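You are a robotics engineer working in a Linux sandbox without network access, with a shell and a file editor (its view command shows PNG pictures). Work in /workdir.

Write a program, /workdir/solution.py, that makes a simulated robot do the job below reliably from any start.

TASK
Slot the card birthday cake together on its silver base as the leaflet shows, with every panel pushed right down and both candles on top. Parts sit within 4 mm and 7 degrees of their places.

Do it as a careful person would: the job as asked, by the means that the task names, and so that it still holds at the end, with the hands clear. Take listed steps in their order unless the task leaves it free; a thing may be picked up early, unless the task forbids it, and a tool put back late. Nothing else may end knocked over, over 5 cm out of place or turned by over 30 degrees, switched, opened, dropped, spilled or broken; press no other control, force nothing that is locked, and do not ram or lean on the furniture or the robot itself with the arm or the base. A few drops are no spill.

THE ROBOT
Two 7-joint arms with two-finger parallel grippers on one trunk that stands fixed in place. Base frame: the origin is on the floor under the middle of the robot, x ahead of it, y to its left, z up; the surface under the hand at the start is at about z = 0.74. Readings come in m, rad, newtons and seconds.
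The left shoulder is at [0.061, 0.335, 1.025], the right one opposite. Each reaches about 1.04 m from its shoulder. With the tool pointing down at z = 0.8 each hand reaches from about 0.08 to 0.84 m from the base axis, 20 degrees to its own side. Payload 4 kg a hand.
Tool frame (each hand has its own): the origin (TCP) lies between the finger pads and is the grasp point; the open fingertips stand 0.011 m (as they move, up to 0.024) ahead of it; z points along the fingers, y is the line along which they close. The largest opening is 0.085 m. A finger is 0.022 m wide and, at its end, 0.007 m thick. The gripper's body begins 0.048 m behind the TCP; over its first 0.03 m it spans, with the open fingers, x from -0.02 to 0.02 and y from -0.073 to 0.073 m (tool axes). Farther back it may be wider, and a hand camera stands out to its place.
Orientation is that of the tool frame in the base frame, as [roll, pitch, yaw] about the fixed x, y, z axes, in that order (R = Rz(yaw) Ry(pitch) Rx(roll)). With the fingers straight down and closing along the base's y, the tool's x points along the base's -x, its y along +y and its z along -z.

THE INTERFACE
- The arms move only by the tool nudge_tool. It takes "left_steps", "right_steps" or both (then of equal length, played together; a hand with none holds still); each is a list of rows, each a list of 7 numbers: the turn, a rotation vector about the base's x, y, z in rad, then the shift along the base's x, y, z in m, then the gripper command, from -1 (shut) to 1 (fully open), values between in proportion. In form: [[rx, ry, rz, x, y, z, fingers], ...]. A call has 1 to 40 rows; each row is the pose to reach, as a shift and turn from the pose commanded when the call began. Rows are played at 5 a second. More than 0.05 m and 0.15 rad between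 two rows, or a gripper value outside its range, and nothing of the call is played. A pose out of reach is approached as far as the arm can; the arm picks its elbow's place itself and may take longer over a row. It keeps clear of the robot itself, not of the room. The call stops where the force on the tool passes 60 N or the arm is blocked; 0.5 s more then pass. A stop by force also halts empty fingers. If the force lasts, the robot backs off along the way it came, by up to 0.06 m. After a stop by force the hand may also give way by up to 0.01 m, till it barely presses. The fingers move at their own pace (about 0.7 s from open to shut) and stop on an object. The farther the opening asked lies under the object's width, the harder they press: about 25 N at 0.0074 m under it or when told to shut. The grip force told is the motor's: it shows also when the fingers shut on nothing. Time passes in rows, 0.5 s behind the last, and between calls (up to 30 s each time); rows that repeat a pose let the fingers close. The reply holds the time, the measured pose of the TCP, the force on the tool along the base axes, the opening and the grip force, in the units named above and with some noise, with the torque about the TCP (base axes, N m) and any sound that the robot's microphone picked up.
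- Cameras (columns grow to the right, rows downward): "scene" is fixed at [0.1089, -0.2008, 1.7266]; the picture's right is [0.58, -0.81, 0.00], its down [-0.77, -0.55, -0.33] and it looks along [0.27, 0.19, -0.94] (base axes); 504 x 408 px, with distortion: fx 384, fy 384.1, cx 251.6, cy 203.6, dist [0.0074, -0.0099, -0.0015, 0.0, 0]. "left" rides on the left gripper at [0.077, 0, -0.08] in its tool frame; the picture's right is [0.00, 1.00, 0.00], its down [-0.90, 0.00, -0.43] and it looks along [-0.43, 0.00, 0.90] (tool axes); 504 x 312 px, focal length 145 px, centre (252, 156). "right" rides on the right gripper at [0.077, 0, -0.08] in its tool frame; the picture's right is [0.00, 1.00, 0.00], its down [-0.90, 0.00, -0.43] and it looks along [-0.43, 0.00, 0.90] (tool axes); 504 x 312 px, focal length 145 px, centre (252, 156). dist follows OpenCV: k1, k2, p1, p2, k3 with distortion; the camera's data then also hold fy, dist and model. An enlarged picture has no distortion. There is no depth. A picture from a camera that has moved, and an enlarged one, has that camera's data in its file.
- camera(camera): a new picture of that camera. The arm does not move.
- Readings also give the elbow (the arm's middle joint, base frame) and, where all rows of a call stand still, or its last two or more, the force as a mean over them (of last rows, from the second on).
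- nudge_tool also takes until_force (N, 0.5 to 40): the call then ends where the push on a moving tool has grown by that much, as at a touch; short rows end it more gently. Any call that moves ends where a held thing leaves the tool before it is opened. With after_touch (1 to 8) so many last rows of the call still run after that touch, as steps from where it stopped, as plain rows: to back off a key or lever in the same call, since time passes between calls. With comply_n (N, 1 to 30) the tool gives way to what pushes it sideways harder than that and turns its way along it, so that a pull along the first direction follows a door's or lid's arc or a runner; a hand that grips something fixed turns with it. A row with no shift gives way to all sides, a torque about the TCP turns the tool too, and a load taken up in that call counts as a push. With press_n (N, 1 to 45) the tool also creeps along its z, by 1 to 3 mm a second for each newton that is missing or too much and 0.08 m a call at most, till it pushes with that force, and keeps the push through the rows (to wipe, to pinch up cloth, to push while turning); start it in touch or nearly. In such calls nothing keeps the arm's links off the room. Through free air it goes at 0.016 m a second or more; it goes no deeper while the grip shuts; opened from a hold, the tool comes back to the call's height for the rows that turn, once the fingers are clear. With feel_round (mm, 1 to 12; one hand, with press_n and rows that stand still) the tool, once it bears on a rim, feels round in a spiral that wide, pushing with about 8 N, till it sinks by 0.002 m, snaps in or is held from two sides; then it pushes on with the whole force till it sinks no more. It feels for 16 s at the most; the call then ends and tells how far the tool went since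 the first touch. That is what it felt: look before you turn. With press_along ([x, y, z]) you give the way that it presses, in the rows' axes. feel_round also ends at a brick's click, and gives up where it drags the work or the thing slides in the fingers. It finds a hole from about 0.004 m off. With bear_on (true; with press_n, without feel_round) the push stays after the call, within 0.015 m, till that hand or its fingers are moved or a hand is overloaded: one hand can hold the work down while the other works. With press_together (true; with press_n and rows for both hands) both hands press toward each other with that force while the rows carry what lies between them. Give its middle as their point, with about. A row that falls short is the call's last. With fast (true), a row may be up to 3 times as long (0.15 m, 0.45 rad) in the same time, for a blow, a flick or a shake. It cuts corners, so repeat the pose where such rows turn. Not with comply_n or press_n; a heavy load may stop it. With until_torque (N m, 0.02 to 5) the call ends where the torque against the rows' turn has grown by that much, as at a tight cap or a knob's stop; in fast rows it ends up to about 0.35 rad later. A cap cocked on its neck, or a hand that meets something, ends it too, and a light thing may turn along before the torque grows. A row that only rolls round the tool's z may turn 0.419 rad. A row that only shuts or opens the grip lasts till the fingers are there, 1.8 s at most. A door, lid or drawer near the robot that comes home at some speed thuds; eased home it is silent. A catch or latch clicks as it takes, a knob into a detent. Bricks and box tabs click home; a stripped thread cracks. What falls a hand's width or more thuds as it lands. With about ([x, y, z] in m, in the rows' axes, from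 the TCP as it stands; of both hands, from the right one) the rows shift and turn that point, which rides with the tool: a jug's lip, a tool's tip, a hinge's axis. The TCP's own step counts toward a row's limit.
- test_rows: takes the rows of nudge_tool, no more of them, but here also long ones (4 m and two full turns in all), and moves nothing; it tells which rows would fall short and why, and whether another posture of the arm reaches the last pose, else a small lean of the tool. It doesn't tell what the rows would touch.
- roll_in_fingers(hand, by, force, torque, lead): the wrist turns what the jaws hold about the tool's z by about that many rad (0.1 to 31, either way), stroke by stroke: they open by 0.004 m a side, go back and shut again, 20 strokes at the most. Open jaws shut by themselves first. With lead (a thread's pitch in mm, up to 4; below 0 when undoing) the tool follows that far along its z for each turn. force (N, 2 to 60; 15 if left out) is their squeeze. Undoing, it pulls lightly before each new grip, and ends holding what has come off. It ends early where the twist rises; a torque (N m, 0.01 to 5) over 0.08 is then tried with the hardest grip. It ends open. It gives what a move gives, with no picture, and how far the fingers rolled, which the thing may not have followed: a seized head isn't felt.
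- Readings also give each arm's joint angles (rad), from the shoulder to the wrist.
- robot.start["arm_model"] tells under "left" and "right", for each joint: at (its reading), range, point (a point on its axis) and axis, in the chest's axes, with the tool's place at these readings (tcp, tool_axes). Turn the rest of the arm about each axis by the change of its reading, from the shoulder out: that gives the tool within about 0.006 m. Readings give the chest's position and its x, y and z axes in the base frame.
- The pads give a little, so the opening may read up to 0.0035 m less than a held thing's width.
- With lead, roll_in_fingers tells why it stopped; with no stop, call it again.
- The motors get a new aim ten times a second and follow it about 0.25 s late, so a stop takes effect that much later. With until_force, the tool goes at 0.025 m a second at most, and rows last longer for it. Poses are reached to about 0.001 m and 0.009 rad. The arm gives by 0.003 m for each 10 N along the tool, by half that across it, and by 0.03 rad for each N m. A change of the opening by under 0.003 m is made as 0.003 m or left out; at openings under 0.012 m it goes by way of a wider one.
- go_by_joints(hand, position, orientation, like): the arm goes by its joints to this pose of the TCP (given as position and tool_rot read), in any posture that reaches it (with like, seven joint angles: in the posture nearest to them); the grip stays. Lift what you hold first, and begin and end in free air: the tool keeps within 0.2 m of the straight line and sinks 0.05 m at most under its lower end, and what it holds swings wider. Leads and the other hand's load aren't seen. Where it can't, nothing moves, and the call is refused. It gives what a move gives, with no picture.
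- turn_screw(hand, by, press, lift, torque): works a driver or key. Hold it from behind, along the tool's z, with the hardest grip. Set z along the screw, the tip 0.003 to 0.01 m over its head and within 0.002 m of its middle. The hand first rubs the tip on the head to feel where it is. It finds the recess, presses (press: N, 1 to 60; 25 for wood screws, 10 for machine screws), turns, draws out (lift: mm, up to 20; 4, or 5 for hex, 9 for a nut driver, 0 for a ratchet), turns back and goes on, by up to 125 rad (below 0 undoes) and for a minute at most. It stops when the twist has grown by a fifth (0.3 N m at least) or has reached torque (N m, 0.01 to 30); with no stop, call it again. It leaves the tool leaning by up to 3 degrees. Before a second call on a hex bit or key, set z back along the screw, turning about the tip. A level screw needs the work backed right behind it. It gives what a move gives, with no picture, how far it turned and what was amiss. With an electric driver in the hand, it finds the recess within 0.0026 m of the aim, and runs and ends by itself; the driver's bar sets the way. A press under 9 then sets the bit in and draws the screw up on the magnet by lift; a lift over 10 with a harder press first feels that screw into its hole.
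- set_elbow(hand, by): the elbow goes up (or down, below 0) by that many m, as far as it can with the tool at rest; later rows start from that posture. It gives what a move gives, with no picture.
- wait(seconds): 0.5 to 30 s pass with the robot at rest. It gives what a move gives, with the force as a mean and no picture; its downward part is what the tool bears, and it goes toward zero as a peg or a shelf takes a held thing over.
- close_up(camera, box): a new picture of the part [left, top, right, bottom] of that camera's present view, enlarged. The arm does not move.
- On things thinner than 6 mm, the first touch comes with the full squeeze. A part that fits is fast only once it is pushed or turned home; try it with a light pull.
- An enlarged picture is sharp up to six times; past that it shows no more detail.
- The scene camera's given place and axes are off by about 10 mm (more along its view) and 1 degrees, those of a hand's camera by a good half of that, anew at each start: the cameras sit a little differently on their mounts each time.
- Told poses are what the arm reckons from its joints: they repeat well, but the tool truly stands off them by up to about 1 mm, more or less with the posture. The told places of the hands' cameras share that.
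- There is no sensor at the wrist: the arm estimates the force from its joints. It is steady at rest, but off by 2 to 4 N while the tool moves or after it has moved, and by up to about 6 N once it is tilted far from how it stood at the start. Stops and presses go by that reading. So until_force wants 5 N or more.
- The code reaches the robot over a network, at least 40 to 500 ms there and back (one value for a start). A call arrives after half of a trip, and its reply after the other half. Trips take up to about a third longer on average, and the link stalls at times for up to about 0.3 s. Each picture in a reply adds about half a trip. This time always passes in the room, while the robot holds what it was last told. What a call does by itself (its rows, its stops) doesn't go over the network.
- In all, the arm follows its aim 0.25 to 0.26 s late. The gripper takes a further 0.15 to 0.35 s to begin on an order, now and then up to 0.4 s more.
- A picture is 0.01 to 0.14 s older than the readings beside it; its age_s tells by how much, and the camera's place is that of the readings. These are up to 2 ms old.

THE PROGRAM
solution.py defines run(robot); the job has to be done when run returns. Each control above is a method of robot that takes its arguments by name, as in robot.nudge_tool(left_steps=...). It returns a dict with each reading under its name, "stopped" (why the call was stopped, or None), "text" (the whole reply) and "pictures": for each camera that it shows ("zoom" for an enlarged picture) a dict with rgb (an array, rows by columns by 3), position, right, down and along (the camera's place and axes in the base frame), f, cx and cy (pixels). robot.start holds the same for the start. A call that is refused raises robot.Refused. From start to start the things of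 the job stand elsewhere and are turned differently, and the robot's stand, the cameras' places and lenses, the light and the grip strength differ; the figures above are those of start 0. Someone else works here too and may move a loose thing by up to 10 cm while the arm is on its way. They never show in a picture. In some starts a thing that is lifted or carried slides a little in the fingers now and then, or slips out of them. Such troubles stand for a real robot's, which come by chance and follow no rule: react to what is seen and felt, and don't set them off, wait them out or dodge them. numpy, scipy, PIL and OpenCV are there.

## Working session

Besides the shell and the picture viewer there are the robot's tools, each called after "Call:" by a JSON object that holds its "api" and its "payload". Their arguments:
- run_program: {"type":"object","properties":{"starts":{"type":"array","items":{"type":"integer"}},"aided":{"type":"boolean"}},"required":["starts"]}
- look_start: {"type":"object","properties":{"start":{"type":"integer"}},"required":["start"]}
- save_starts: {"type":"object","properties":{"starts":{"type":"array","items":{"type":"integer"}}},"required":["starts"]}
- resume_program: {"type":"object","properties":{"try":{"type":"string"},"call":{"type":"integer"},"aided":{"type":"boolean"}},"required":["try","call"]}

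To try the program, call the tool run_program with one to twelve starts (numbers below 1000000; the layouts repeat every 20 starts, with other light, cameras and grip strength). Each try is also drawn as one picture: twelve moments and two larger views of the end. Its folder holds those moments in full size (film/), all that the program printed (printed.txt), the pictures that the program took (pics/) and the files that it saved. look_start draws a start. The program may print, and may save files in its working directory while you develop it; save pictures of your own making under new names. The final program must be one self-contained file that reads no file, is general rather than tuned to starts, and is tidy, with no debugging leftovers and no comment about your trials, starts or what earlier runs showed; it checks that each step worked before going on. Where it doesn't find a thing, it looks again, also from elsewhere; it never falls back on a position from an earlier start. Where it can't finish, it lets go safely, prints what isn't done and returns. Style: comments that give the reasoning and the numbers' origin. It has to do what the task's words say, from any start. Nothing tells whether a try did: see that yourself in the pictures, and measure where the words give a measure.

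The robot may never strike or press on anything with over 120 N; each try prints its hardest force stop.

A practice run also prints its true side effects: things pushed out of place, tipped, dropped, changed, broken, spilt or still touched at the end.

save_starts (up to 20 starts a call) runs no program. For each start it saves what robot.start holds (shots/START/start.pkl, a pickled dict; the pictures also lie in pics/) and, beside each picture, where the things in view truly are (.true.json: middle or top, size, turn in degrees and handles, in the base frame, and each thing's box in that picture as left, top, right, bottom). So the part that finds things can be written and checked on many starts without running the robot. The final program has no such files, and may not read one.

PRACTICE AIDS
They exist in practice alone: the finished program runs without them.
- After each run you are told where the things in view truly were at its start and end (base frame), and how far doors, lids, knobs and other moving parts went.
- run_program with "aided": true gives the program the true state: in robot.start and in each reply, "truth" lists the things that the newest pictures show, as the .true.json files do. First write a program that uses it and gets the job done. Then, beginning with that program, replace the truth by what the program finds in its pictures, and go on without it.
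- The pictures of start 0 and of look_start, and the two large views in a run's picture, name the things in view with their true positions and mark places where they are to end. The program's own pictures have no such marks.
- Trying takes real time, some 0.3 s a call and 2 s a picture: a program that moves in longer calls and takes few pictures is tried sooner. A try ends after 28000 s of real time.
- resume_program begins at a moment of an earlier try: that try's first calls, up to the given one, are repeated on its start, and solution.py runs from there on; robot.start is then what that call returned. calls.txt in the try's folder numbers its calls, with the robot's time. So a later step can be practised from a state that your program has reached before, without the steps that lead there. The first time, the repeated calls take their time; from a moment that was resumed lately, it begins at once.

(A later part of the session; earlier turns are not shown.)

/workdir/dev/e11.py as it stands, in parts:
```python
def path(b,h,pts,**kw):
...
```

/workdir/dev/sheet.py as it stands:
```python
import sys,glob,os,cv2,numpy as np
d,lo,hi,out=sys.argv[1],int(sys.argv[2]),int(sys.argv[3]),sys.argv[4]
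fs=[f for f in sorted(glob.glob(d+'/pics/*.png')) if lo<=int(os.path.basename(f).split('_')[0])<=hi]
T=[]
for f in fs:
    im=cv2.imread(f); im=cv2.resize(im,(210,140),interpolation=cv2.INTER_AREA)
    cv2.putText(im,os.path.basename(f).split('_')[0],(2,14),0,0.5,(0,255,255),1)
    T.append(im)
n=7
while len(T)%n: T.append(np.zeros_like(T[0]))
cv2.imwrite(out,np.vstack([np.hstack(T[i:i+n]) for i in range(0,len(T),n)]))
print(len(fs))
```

Call:
{"api": "run_program", "payload": {"starts": [310,311,312,313,314,315,316,317,318,319], "aided": false}}

```text
start 310: the program ran to its end; ended at 527 s after 301 calls; force stops 0; side effects: none; picture: runs/059_start310/film.png
truly, at the start (base frame, m): low pink card panel middle [0.428, 0.255, 0.771], turned -90.0 degrees; medium pink card panel middle [0.597, 0.255, 0.785], turned -90.0 degrees; tall pink card panel middle [0.653, 0.255, 0.798], turned -90.0 degrees; medium pink card panel middle [0.541, 0.255, 0.785], turned -90.0 degrees; low pink card panel middle [0.484, 0.255, 0.771], turned -90.0 degrees; low cream card panel middle [0.484, -0.325, 0.767], turned -90.0 degrees; medium cream card panel middle [0.54, -0.325, 0.781], turned -90.0 degrees; tall cream card panel middle [0.652, -0.325, 0.794], turned -90.0 degrees; medium cream card panel middle [0.596, -0.325, 0.781], turned -90.0 degrees; low cream card panel middle [0.428, -0.325, 0.767], turned -90.0 degrees; card candle middle [0.425, 0.005, 0.777], turned -90.0 degrees; card candle middle [0.425, -0.075, 0.777], turned -90.0 degrees; slotted silver base middle [0.565, -0.035, 0.756], turned -90.0 degrees; blue project board middle [0.54, -0.035, 0.751], turned -90.0 degrees
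truly, at the end (base frame, m): low pink card panel middle [0.506, -0.035, 0.774], turned -90.0 degrees; medium pink card panel middle [0.594, -0.036, 0.788], turned -90.0 degrees; tall pink card panel middle [0.564, -0.035, 0.801], turned -91.0 degrees; medium pink card panel middle [0.534, -0.035, 0.788], turned -91.0 degrees; low pink card panel middle [0.622, -0.036, 0.774], turned -90.0 degrees; low cream card panel middle [0.565, 0.022, 0.779], turned -1.0 degrees; medium cream card panel middle [0.564, -0.066, 0.793], turned 0.0 degrees; tall cream card panel middle [0.565, -0.036, 0.806], turned 0.0 degrees; medium cream card panel middle [0.565, -0.006, 0.793], turned 0.0 degrees; low cream card panel middle [0.564, -0.094, 0.779], turned 0.0 degrees; card candle middle [0.564, -0.02, 0.862], turned 180.0 degrees; card candle middle [0.564, -0.05, 0.862], turned 180.0 degrees; slotted silver base middle [0.564, -0.035, 0.756], turned -90.0 degrees; birthday cake leaflet middle [0.859, -0.118, 0.873], turned -78.0 degrees; blue project board middle [0.54, -0.035, 0.751], turned -90.0 degrees
The cake is built.

start 311: the program ran to its end; ended at 992 s after 513 calls; force stops 0; side effects: none; picture: runs/059_start311/film.png
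truly, at the start (base frame, m): low pink card panel middle [0.328, 0.205, 0.771], turned -90.0 degrees; medium pink card panel middle [0.497, 0.205, 0.785], turned -90.0 degrees; tall pink card panel middle [0.553, 0.205, 0.798], turned -90.0 degrees; medium pink card panel middle [0.441, 0.205, 0.785], turned -90.0 degrees; low pink card panel middle [0.384, 0.205, 0.771], turned -90.0 degrees; low cream card panel middle [0.384, -0.375, 0.767], turned -90.0 degrees; medium cream card panel middle [0.44, -0.375, 0.781], turned -90.0 degrees; tall cream card panel middle [0.552, -0.375, 0.794], turned -90.0 degrees; medium cream card panel middle [0.496, -0.375, 0.781], turned -90.0 degrees; low cream card panel middle [0.328, -0.375, 0.767], turned -90.0 degrees; card candle middle [0.325, -0.045, 0.777], turned -90.0 degrees; card candle middle [0.325, -0.125, 0.777], turned -90.0 degrees; birthday cake leaflet middle [0.765, -0.024, 0.873], turned -76.0 degrees; slotted silver base middle [0.465, -0.085, 0.756], turned -90.0 degrees; blue project board middle [0.44, -0.085, 0.751], turned -90.0 degrees
truly, at the end (base frame, m): low pink card panel middle [0.406, -0.09, 0.774], turned -87.0 degrees; medium pink card panel middle [0.494, -0.087, 0.788], turned -87.0 degrees; tall pink card panel middle [0.464, -0.088, 0.801], turned 93.0 degrees; medium pink card panel middle [0.434, -0.089, 0.788], turned -87.0 degrees; low pink card panel middle [0.522, -0.086, 0.774], turned -87.0 degrees; low cream card panel middle [0.461, -0.03, 0.779], turned 2.0 degrees; medium cream card panel middle [0.465, -0.118, 0.793], turned 2.0 degrees; tall cream card panel middle [0.464, -0.088, 0.806], turned 2.0 degrees; medium cream card panel middle [0.463, -0.058, 0.793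], turned 2.0 degrees; low cream card panel middle [0.467, -0.146, 0.779], turned 2.0 degrees; card candle middle [0.465, -0.103, 0.862], turned -177.0 degrees; card candle middle [0.464, -0.073, 0.862], turned -177.0 degrees; slotted silver base middle [0.464, -0.088, 0.756], turned -88.0 degrees; blue project board middle [0.44, -0.085, 0.751], turned -90.0 degrees
The cake is built.

start 312: the program ran to its end; ended at 620 s after 386 calls; force stops 0; side effects: none; picture: runs/059_start312/film.png
truly, at the start (base frame, m): low pink card panel middle [0.378, 0.405, 0.771], turned -90.0 degrees; medium pink card panel middle [0.547, 0.405, 0.785], turned -90.0 degrees; tall pink card panel middle [0.603, 0.405, 0.798], turned -90.0 degrees; medium pink card panel middle [0.491, 0.405, 0.785], turned -90.0 degrees; low pink card panel middle [0.434, 0.405, 0.771], turned -90.0 degrees; low cream card panel middle [0.434, -0.175, 0.767], turned -90.0 degrees; medium cream card panel middle [0.49, -0.175, 0.781], turned -90.0 degrees; tall cream card panel middle [0.602, -0.175, 0.794], turned -90.0 degrees; medium cream card panel middle [0.546, -0.175, 0.781], turned -90.0 degrees; low cream card panel middle [0.378, -0.175, 0.767], turned -90.0 degrees; card candle middle [0.375, 0.155, 0.777], turned -90.0 degrees; card candle middle [0.375, 0.075, 0.777], turned -90.0 degrees; blue project board middle [0.49, 0.115, 0.751], turned -90.0 degrees; slotted silver base middle [0.515, 0.115, 0.756], turned -90.0 degrees; birthday cake leaflet middle [0.806, 0.153, 0.873], turned -85.0 degrees
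truly, at the end (base frame, m): low pink card panel middle [0.452, 0.116, 0.774], turned -90.0 degrees; medium pink card panel middle [0.54, 0.116, 0.788], turned -90.0 degrees; tall pink card panel middle [0.51, 0.116, 0.801], turned -90.0 degrees; medium pink card panel middle [0.48, 0.115, 0.788], turned -90.0 degrees; low pink card panel middle [0.568, 0.116, 0.774], turned -90.0 degrees; low cream card panel middle [0.509, 0.173, 0.779], turned 0.0 degrees; medium cream card panel middle [0.51, 0.086, 0.793], turned 0.0 degrees; tall cream card panel middle [0.51, 0.116, 0.806], turned 0.0 degrees; medium cream card panel middle [0.509, 0.146, 0.793], turned 0.0 degrees; low cream card panel middle [0.51, 0.057, 0.779], turned 1.0 degrees; card candle middle [0.51, 0.101, 0.862], turned -179.0 degrees; card candle middle [0.51, 0.131, 0.862], turned -180.0 degrees; slotted silver base middle [0.51, 0.115, 0.756], turned -90.0 degrees; blue project board middle [0.49, 0.115, 0.751], turned -90.0 degrees
The cake is built.

start 313: the program ran to its end; ended at 1288 s after 538 calls; force stops 0; side effects: none; picture: runs/059_start313/film.png
truly, at the start (base frame, m): low pink card panel middle [0.378, 0.355, 0.771], turned -90.0 degrees; medium pink card panel middle [0.547, 0.355, 0.785], turned -90.0 degrees; tall pink card panel middle [0.603, 0.355, 0.798], turned -90.0 degrees; medium pink card panel middle [0.491, 0.355, 0.785], turned -90.0 degrees; low pink card panel middle [0.434, 0.355, 0.771], turned -90.0 degrees; low cream card panel middle [0.434, -0.225, 0.767], turned -90.0 degrees; medium cream card panel middle [0.49, -0.225, 0.781], turned -90.0 degrees; tall cream card panel middle [0.602, -0.225, 0.794], turned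 -90.0 degrees; medium cream card panel middle [0.546, -0.225, 0.781], turned -90.0 degrees; low cream card panel middle [0.378, -0.225, 0.767], turned -90.0 degrees; card candle middle [0.375, 0.105, 0.777], turned -90.0 degrees; card candle middle [0.375, 0.025, 0.777], turned -90.0 degrees; slotted silver base middle [0.515, 0.065, 0.756], turned -90.0 degrees; blue project board middle [0.49, 0.065, 0.751], turned -90.0 degrees; birthday cake leaflet middle [0.806, 0.064, 0.873], turned -90.0 degrees
truly, at the end (base frame, m): low pink card panel middle [0.455, 0.064, 0.774], turned -88.0 degrees; medium pink card panel middle [0.543, 0.067, 0.788], turned -88.0 degrees; tall pink card panel middle [0.513, 0.066, 0.801], turned -88.0 degrees; medium pink card panel middle [0.483, 0.065, 0.788], turned -88.0 degrees; low pink card panel middle [0.571, 0.069, 0.774], turned -88.0 degrees; low cream card panel middle [0.511, 0.124, 0.779], turned 2.0 degrees; medium cream card panel middle [0.515, 0.036, 0.793], turned 2.0 degrees; tall cream card panel middle [0.514, 0.066, 0.806], turned 2.0 degrees; medium cream card panel middle [0.512, 0.096, 0.793], turned 2.0 degrees; low cream card panel middle [0.516, 0.008, 0.779], turned 2.0 degrees; card candle middle [0.514, 0.051, 0.862], turned -178.0 degrees; card candle middle [0.513, 0.081, 0.862], turned -178.0 degrees; slotted silver base middle [0.513, 0.067, 0.756], turned -88.0 degrees; blue project board middle [0.49, 0.065, 0.751], turned -90.0 degrees
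The cake is built.

start 314: the program ran to its end; ended at 529 s after 302 calls; force stops 0; side effects: none; picture: runs/059_start314/film.png
truly, at the start (base frame, m): low pink card panel middle [0.278, 0.305, 0.771], turned -90.0 degrees; medium pink card panel middle [0.447, 0.305, 0.785], turned -90.0 degrees; tall pink card panel middle [0.503, 0.305, 0.798], turned -90.0 degrees; medium pink card panel middle [0.391, 0.305, 0.785], turned -90.0 degrees; low pink card panel middle [0.334, 0.305, 0.771], turned -90.0 degrees; low cream card panel middle [0.334, -0.275, 0.767], turned -90.0 degrees; medium cream card panel middle [0.39, -0.275, 0.781], turned -90.0 degrees; tall cream card panel middle [0.502, -0.275, 0.794], turned -90.0 degrees; medium cream card panel middle [0.446, -0.275, 0.781], turned -90.0 degrees; low cream card panel middle [0.278, -0.275, 0.767], turned -90.0 degrees; card candle middle [0.275, 0.055, 0.777], turned -90.0 degrees; card candle middle [0.275, -0.025, 0.777], turned -90.0 degrees; birthday cake leaflet middle [0.705, 0.075, 0.873], turned -83.0 degrees; slotted silver base middle [0.415, 0.015, 0.756], turned -90.0 degrees; blue project board middle [0.39, 0.015, 0.751], turned -90.0 degrees
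truly, at the end (base frame, m): low pink card panel middle [0.356, 0.019, 0.774], turned -91.0 degrees; medium pink card panel middle [0.444, 0.017, 0.788], turned -91.0 degrees; tall pink card panel middle [0.414, 0.018, 0.801], turned -91.0 degrees; medium pink card panel middle [0.384, 0.018, 0.788], turned -91.0 degrees; low pink card panel middle [0.472, 0.016, 0.774], turned -91.0 degrees; low cream card panel middle [0.415, 0.076, 0.779], turned -1.0 degrees; medium cream card panel middle [0.414, -0.013, 0.793], turned -1.0 degrees; tall cream card panel middle [0.414, 0.017, 0.806], turned -1.0 degrees; medium cream card panel middle [0.415, 0.048, 0.793], turned -1.0 degrees; low cream card panel middle [0.413, -0.041, 0.779], turned -1.0 degrees; card candle middle [0.414, 0.003, 0.862], turned 179.0 degrees; card candle middle [0.414, 0.033, 0.862], turned 179.0 degrees; slotted silver base middle [0.414, 0.017, 0.756], turned -91.0 degrees; blue project board middle [0.39, 0.015, 0.751], turned -90.0 degrees; birthday cake leaflet middle [0.705, 0.075, 0.873], turned -83.0 degrees
The cake is built.

start 315: the program ran to its end; ended at 499 s after 300 calls; force stops 0; side effects: none; picture: runs/059_start315/film.png
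truly, at the start (base frame, m): low pink card panel middle [0.378, 0.355, 0.771], turned -90.0 degrees; medium pink card panel middle [0.547, 0.355, 0.785], turned -90.0 degrees; tall pink card panel middle [0.603, 0.355, 0.798], turned -90.0 degrees; medium pink card panel middle [0.491, 0.355, 0.785], turned -90.0 degrees; low pink card panel middle [0.434, 0.355, 0.771], turned -90.0 degrees; low cream card panel middle [0.434, -0.225, 0.767], turned -90.0 degrees; medium cream card panel middle [0.49, -0.225, 0.781], turned -90.0 degrees; tall cream card panel middle [0.602, -0.225, 0.794], turned -90.0 degrees; medium cream card panel middle [0.546, -0.225, 0.781], turned -90.0 degrees; low cream card panel middle [0.378, -0.225, 0.767], turned -90.0 degrees; card candle middle [0.375, 0.105, 0.777], turned -90.0 degrees; card candle middle [0.375, 0.025, 0.777], turned -90.0 degrees; slotted silver base middle [0.515, 0.065, 0.756], turned -90.0 degrees; blue project board middle [0.49, 0.065, 0.751], turned -90.0 degrees; birthday cake leaflet middle [0.805, 0.116, 0.873], turned -101.0 degrees
truly, at the end (base frame, m): low pink card panel middle [0.458, 0.066, 0.774], turned -90.0 degrees; medium pink card panel middle [0.546, 0.066, 0.788], turned -90.0 degrees; tall pink card panel middle [0.516, 0.066, 0.801], turned -90.0 degrees; medium pink card panel middle [0.486, 0.066, 0.788], turned -90.0 degrees; low pink card panel middle [0.574, 0.065, 0.774], turned -90.0 degrees; low cream card panel middle [0.516, 0.124, 0.779], turned 0.0 degrees; medium cream card panel middle [0.516, 0.036, 0.793], turned 0.0 degrees; tall cream card panel middle [0.516, 0.066, 0.806], turned 0.0 degrees; medium cream card panel middle [0.516, 0.096, 0.793], turned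 0.0 degrees; low cream card panel middle [0.516, 0.008, 0.779], turned 0.0 degrees; card candle middle [0.516, 0.051, 0.862], turned -180.0 degrees; card candle middle [0.516, 0.081, 0.862], turned 180.0 degrees; slotted silver base middle [0.516, 0.065, 0.756], turned -90.0 degrees; blue project board middle [0.49, 0.065, 0.751], turned -90.0 degrees; birthday cake leaflet middle [0.805, 0.116, 0.873], turned -101.0 degrees
The cake is built.

start 316: the program ran to its end; ended at 540 s after 308 calls; force stops 0; side effects: none; picture: runs/059_start316/film.png
truly, at the start (base frame, m): low pink card panel middle [0.328, 0.255, 0.771], turned -90.0 degrees; medium pink card panel middle [0.497, 0.255, 0.785], turned -90.0 degrees; tall pink card panel middle [0.553, 0.255, 0.798], turned -90.0 degrees; medium pink card panel middle [0.441, 0.255, 0.785], turned -90.0 degrees; low pink card panel middle [0.384, 0.255, 0.771], turned -90.0 degrees; low cream card panel middle [0.384, -0.325, 0.767], turned -90.0 degrees; medium cream card panel middle [0.44, -0.325, 0.781], turned -90.0 degrees; tall cream card panel middle [0.552, -0.325, 0.794], turned -90.0 degrees; medium cream card panel middle [0.496, -0.325, 0.781], turned -90.0 degrees; low cream card panel middle [0.328, -0.325, 0.767], turned -90.0 degrees; card candle middle [0.325, 0.005, 0.777], turned -90.0 degrees; card candle middle [0.325, -0.075, 0.777], turned -90.0 degrees; slotted silver base middle [0.465, -0.035, 0.756], turned -90.0 degrees; blue project board middle [0.44, -0.035, 0.751], turned -90.0 degrees; birthday cake leaflet middle [0.724, 0.073, 0.873], turned -91.0 degrees
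truly, at the end (base frame, m): low pink card panel middle [0.404, -0.035, 0.774], turned -91.0 degrees; medium pink card panel middle [0.492, -0.036, 0.788], turned -91.0 degrees; tall pink card panel middle [0.462, -0.036, 0.801], turned -91.0 degrees; medium pink card panel middle [0.432, -0.036, 0.788], turned -91.0 degrees; low pink card panel middle [0.52, -0.037, 0.774], turned -91.0 degrees; low cream card panel middle [0.463, 0.022, 0.779], turned -1.0 degrees; medium cream card panel middle [0.462, -0.066, 0.793], turned -1.0 degrees; tall cream card panel middle [0.462, -0.036, 0.806], turned -1.0 degrees; medium cream card panel middle [0.463, -0.006, 0.793], turned -1.0 degrees; low cream card panel middle [0.461, -0.094, 0.779], turned -1.0 degrees; card candle middle [0.462, -0.051, 0.862], turned 180.0 degrees; card candle middle [0.462, -0.022, 0.862], turned 179.0 degrees; birthday cake leaflet middle [0.724, 0.073, 0.873], turned -91.0 degrees; slotted silver base middle [0.462, -0.036, 0.756], turned -91.0 degrees; blue project board middle [0.44, -0.035, 0.751], turned -90.0 degrees
The cake is built.

start 317: the program ran to its end; ended at 583 s after 302 calls; force stops 0; side effects: none; picture: runs/059_start317/film.png
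truly, at the start (base frame, m): low pink card panel middle [0.428, 0.355, 0.771], turned -90.0 degrees; medium pink card panel middle [0.597, 0.355, 0.785], turned -90.0 degrees; tall pink card panel middle [0.653, 0.355, 0.798], turned -90.0 degrees; medium pink card panel middle [0.541, 0.355, 0.785], turned -90.0 degrees; low pink card panel middle [0.484, 0.355, 0.771], turned -90.0 degrees; low cream card panel middle [0.484, -0.225, 0.767], turned -90.0 degrees; medium cream card panel middle [0.54, -0.225, 0.781], turned -90.0 degrees; tall cream card panel middle [0.652, -0.225, 0.794], turned -90.0 degrees; medium cream card panel middle [0.596, -0.225, 0.781], turned -90.0 degrees; low cream card panel middle [0.428, -0.225, 0.767], turned -90.0 degrees; card candle middle [0.425, 0.105, 0.777], turned -90.0 degrees; card candle middle [0.425, 0.025, 0.777], turned -90.0 degrees; slotted silver base middle [0.565, 0.065, 0.756], turned -90.0 degrees; blue project board middle [0.54, 0.065, 0.751], turned -90.0 degrees; birthday cake leaflet middle [0.859, -0.023, 0.873], turned -95.0 degrees
truly, at the end (base frame, m): low pink card panel middle [0.51, 0.066, 0.774], turned -90.0 degrees; medium pink card panel middle [0.598, 0.066, 0.788], turned -90.0 degrees; tall pink card panel middle [0.568, 0.066, 0.801], turned -90.0 degrees; medium pink card panel middle [0.538, 0.066, 0.788], turned -90.0 degrees; low pink card panel middle [0.626, 0.065, 0.774], turned -90.0 degrees; low cream card panel middle [0.568, 0.124, 0.779], turned -1.0 degrees; medium cream card panel middle [0.568, 0.036, 0.793], turned 0.0 degrees; tall cream card panel middle [0.568, 0.066, 0.806], turned 0.0 degrees; medium cream card panel middle [0.568, 0.096, 0.793], turned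 0.0 degrees; low cream card panel middle [0.568, 0.008, 0.779], turned 0.0 degrees; card candle middle [0.568, 0.051, 0.862], turned 180.0 degrees; card candle middle [0.568, 0.081, 0.862], turned 180.0 degrees; slotted silver base middle [0.568, 0.066, 0.756], turned -90.0 degrees; birthday cake leaflet middle [0.859, -0.023, 0.873], turned -95.0 degrees; blue project board middle [0.54, 0.065, 0.751], turned -90.0 degrees
The cake is built.

start 318: the program ran to its end; ended at 534 s after 325 calls; force stops 0; side effects: none; picture: runs/059_start318/film.png
truly, at the start (base frame, m): low pink card panel middle [0.428, 0.355, 0.771], turned -90.0 degrees; medium pink card panel middle [0.597, 0.355, 0.785], turned -90.0 degrees; tall pink card panel middle [0.653, 0.355, 0.798], turned -90.0 degrees; medium pink card panel middle [0.541, 0.355, 0.785], turned -90.0 degrees; low pink card panel middle [0.484, 0.355, 0.771], turned -90.0 degrees; low cream card panel middle [0.484, -0.225, 0.767], turned -90.0 degrees; medium cream card panel middle [0.54, -0.225, 0.781], turned -90.0 degrees; tall cream card panel middle [0.652, -0.225, 0.794], turned -90.0 degrees; medium cream card panel middle [0.596, -0.225, 0.781], turned -90.0 degrees; low cream card panel middle [0.428, -0.225, 0.767], turned -90.0 degrees; card candle middle [0.425, 0.105, 0.777], turned -90.0 degrees; card candle middle [0.425, 0.025, 0.777], turned -90.0 degrees; slotted silver base middle [0.565, 0.065, 0.756], turned -90.0 degrees; blue project board middle [0.54, 0.065, 0.751], turned -90.0 degrees; birthday cake leaflet middle [0.863, 0.095, 0.873], turned -97.0 degrees
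truly, at the end (base frame, m): low pink card panel middle [0.509, 0.073, 0.774], turned -90.0 degrees; medium pink card panel middle [0.597, 0.073, 0.788], turned -90.0 degrees; tall pink card panel middle [0.567, 0.073, 0.801], turned -90.0 degrees; medium pink card panel middle [0.537, 0.073, 0.788], turned -90.0 degrees; low pink card panel middle [0.625, 0.073, 0.774], turned -90.0 degrees; low cream card panel middle [0.568, 0.131, 0.779], turned 0.0 degrees; medium cream card panel middle [0.567, 0.043, 0.793], turned 0.0 degrees; tall cream card panel middle [0.567, 0.073, 0.806], turned 0.0 degrees; medium cream card panel middle [0.567, 0.103, 0.793], turned 0.0 degrees; low cream card panel middle [0.567, 0.015, 0.779], turned 0.0 degrees; card candle middle [0.567, 0.058, 0.862], turned 180.0 degrees; card candle middle [0.567, 0.088, 0.862], turned 180.0 degrees; slotted silver base middle [0.567, 0.073, 0.756], turned -90.0 degrees; blue project board middle [0.54, 0.065, 0.751], turned -90.0 degrees
The cake is built.

start 319: the program ran to its end; ended at 573 s after 304 calls; force stops 0; side effects: none; picture: runs/059_start319/film.png
truly, at the start (base frame, m): low pink card panel middle [0.328, 0.305, 0.771], turned -90.0 degrees; medium pink card panel middle [0.497, 0.305, 0.785], turned -90.0 degrees; tall pink card panel middle [0.553, 0.305, 0.798], turned -90.0 degrees; medium pink card panel middle [0.441, 0.305, 0.785], turned -90.0 degrees; low pink card panel middle [0.384, 0.305, 0.771], turned -90.0 degrees; low cream card panel middle [0.384, -0.275, 0.767], turned -90.0 degrees; medium cream card panel middle [0.44, -0.275, 0.781], turned -90.0 degrees; tall cream card panel middle [0.552, -0.275, 0.794],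 turned -90.0 degrees; medium cream card panel middle [0.496, -0.275, 0.781], turned -90.0 degrees; low cream card panel middle [0.328, -0.275, 0.767], turned -90.0 degrees; card candle middle [0.325, 0.055, 0.777], turned -90.0 degrees; card candle middle [0.325, -0.025, 0.777], turned -90.0 degrees; slotted silver base middle [0.465, 0.015, 0.756], turned -90.0 degrees; blue project board middle [0.44, 0.015, 0.751], turned -90.0 degrees; birthday cake leaflet middle [0.768, -0.01, 0.873], turned -92.0 degrees
truly, at the end (base frame, m): low pink card panel middle [0.408, 0.015, 0.774], turned -90.0 degrees; medium pink card panel middle [0.496, 0.015, 0.788], turned -90.0 degrees; tall pink card panel middle [0.466, 0.015, 0.802], turned -90.0 degrees; medium pink card panel middle [0.436, 0.015, 0.788], turned -90.0 degrees; low pink card panel middle [0.524, 0.015, 0.774], turned -90.0 degrees; low cream card panel middle [0.466, 0.073, 0.779], turned 0.0 degrees; medium cream card panel middle [0.466, -0.015, 0.793], turned 0.0 degrees; tall cream card panel middle [0.466, 0.015, 0.806], turned 0.0 degrees; medium cream card panel middle [0.466, 0.045, 0.793], turned 0.0 degrees; low cream card panel middle [0.465, -0.043, 0.779], turned 0.0 degrees; card candle middle [0.467, 0.03, 0.862], turned 180.0 degrees; card candle middle [0.467, 0.0, 0.862], turned 180.0 degrees; slotted silver base middle [0.465, 0.015, 0.756], turned -90.0 degrees; blue project board middle [0.44, 0.015, 0.751], turned -90.0 degrees
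The cake is built.
```

```bash
cd /workdir && for s in 311 312 313 318; do echo == $s; grep go_by_joints runs/059_start$s/calls.txt | awk '{printf "%s(%ss) ",$1,int($2)}'; echo; done; python3 - <<'E'
import glob,cv2,numpy as np
T=[]
for s in range(310,320):
    fs=sorted(glob.glob(f'runs/059_start{s}/pics/*.png'))[-3:]
    t=[]
    for f in (fs[1],sorted(glob.glob(f'runs/059_start{s}/film/*.png'))[-1]):
        im=cv2.resize(cv2.imread(f),(320,230),interpolation=cv2.INTER_AREA)
        cv2.putText(im,str(s),(2,16),0,0.6,(0,255,255),2)
        t.append(im)
    T.append(np.hstack(t))
cv2.imwrite('/tmp/ends.png',np.vstack([np.hstack(T[i:i+2]) for i in range(0,10,2)]))
E
for s in 311 312 313 318; do ls runs/059_start$s/pics | grep png | tail -1; done
```

```text
== 311
1(8s) 2(16s) 16(35s) 27(52s) 29(53s) 34(67s) 43(87s) 45(92s) 47(96s) 57(122s) 59(125s) 69(151s) 71(155s) 80(175s) 82(179s) 90(198s) 92(202s) 100(222s) 102(225s) 109(244s) 111(248s) 120(270s) 122(274s) 130(291s) 132(295s) 140(315s) 142(320s) 143(322s) 152(344s) 153(346s) 155(350s) 163(367s) 165(370s) 167(372s) 169(377s) 177(393s) 179(397s) 190(419s) 192(423s) 202(444s) 204(448s) 215(472s) 217(478s) 225(496s) 227(502s) 235(523s) 237(529s) 270(595s) 292(631s) 314(667s) 336(703s) 358(737s) 360(741s) 383(780s) 405(815s) 427(850s) 449(885s) 471(920s) 492(956s) 512(988s) 513(992s) 
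== 312
1(8s) 2(16s) 16(33s) 27(52s) 29(52s) 34(66s) 57(103s) 81(141s) 103(176s) 125(211s) 147(245s) 149(248s) 172(287s) 194(320s) 232(373s) 241(392s) 243(397s) 245(399s) 247(400s) 249(403s) 251(407s) 253(410s) 255(414s) 257(417s) 259(420s) 261(421s) 263(424s) 265(427s) 267(429s) 269(433s) 271(438s) 273(443s) 274(447s) 276(452s) 277(453s) 279(455s) 280(460s) 282(462s) 287(468s) 299(480s) 322(517s) 344(550s) 365(585s) 385(615s) 386(619s) 
== 313
1(8s) 2(17s) 16(44s) 27(68s) 29(71s) 34(87s) 70(165s) 93(218s) 95(225s) 97(230s) 104(249s) 106(255s) 107(257s) 119(287s) 120(290s) 122(295s) 133(326s) 135(331s) 145(356s) 147(360s) 155(381s) 157(386s) 165(408s) 167(413s) 175(433s) 177(438s) 187(463s) 189(469s) 197(492s) 199(497s) 210(525s) 212(531s) 246(618s) 268(666s) 276(689s) 278(696s) 280(700s) 282(705s) 294(736s) 296(738s) 298(743s) 306(767s) 308(771s) 310(776s) 320(803s) 322(806s) 324(811s) 359(901s) 381(947s) 383(952s) 406(1003s) 428(1050s) 450(1096s) 472(1142s) 494(1189s) 515(1236s) 537(1283s) 538(1287s) 
== 318
1(8s) 2(16s) 16(35s) 27(54s) 29(55s) 34(69s) 57(108s) 79(143s) 101(178s) 123(214s) 145(249s) 147(252s) 183(308s) 205(343s) 227(377s) 249(411s) 271(446s) 294(486s) 324(529s) 325(533s) 
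565_zoom.png
430_zoom.png
593_zoom.png
367_zoom.png
```

View /tmp/ends.png

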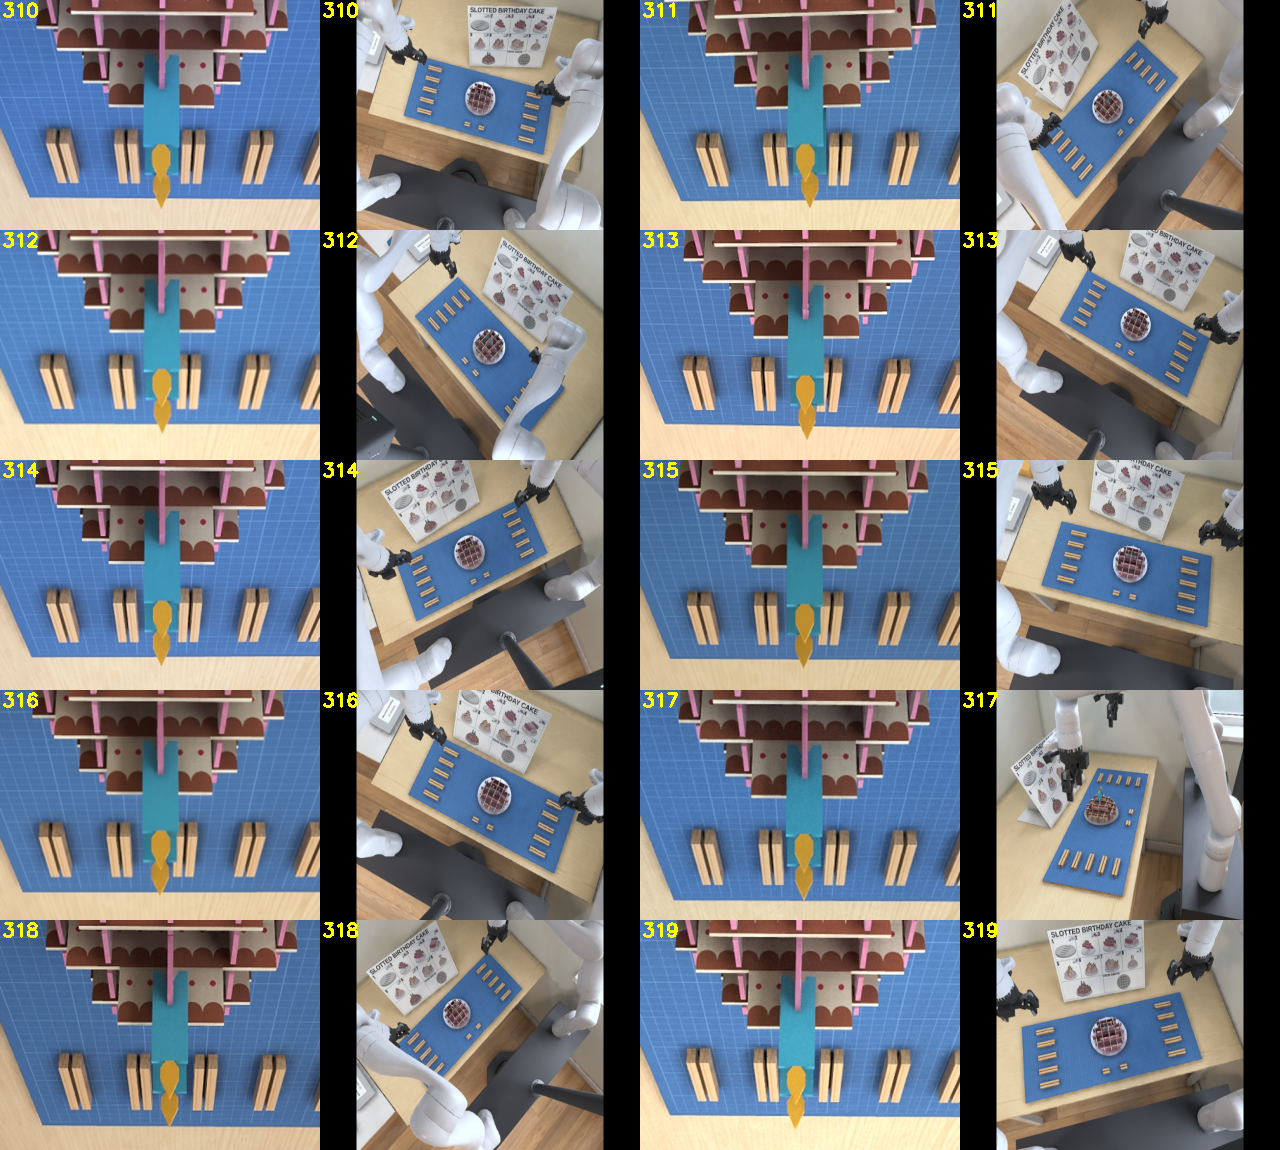

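```bash
cd /workdir && python3 - <<'E'
import glob,cv2,numpy as np,os
R=[]
for s in (311,312,313,318):
    t=[]
    for f in sorted(glob.glob(f'runs/059_start{s}/film/*.png')):
        im=cv2.resize(cv2.imread(f),(240,194),interpolation=cv2.INTER_AREA)
        cv2.putText(im,f"{s} {os.path.basename(f)[3:-4]}",(2,14),0,0.5,(0,255,255),1)
        t.append(im)
    R+= [np.hstack(t[:6]),np.hstack(t[6:12])]
cv2.imwrite('/tmp/films.png',np.vstack(R))
E
python3 dev/sheet.py runs/059_start312 225 345 /tmp/s312.png; python3 dev/sheet.py runs/059_start313 50 380 /tmp/s313.png
```

```text
41
58
```

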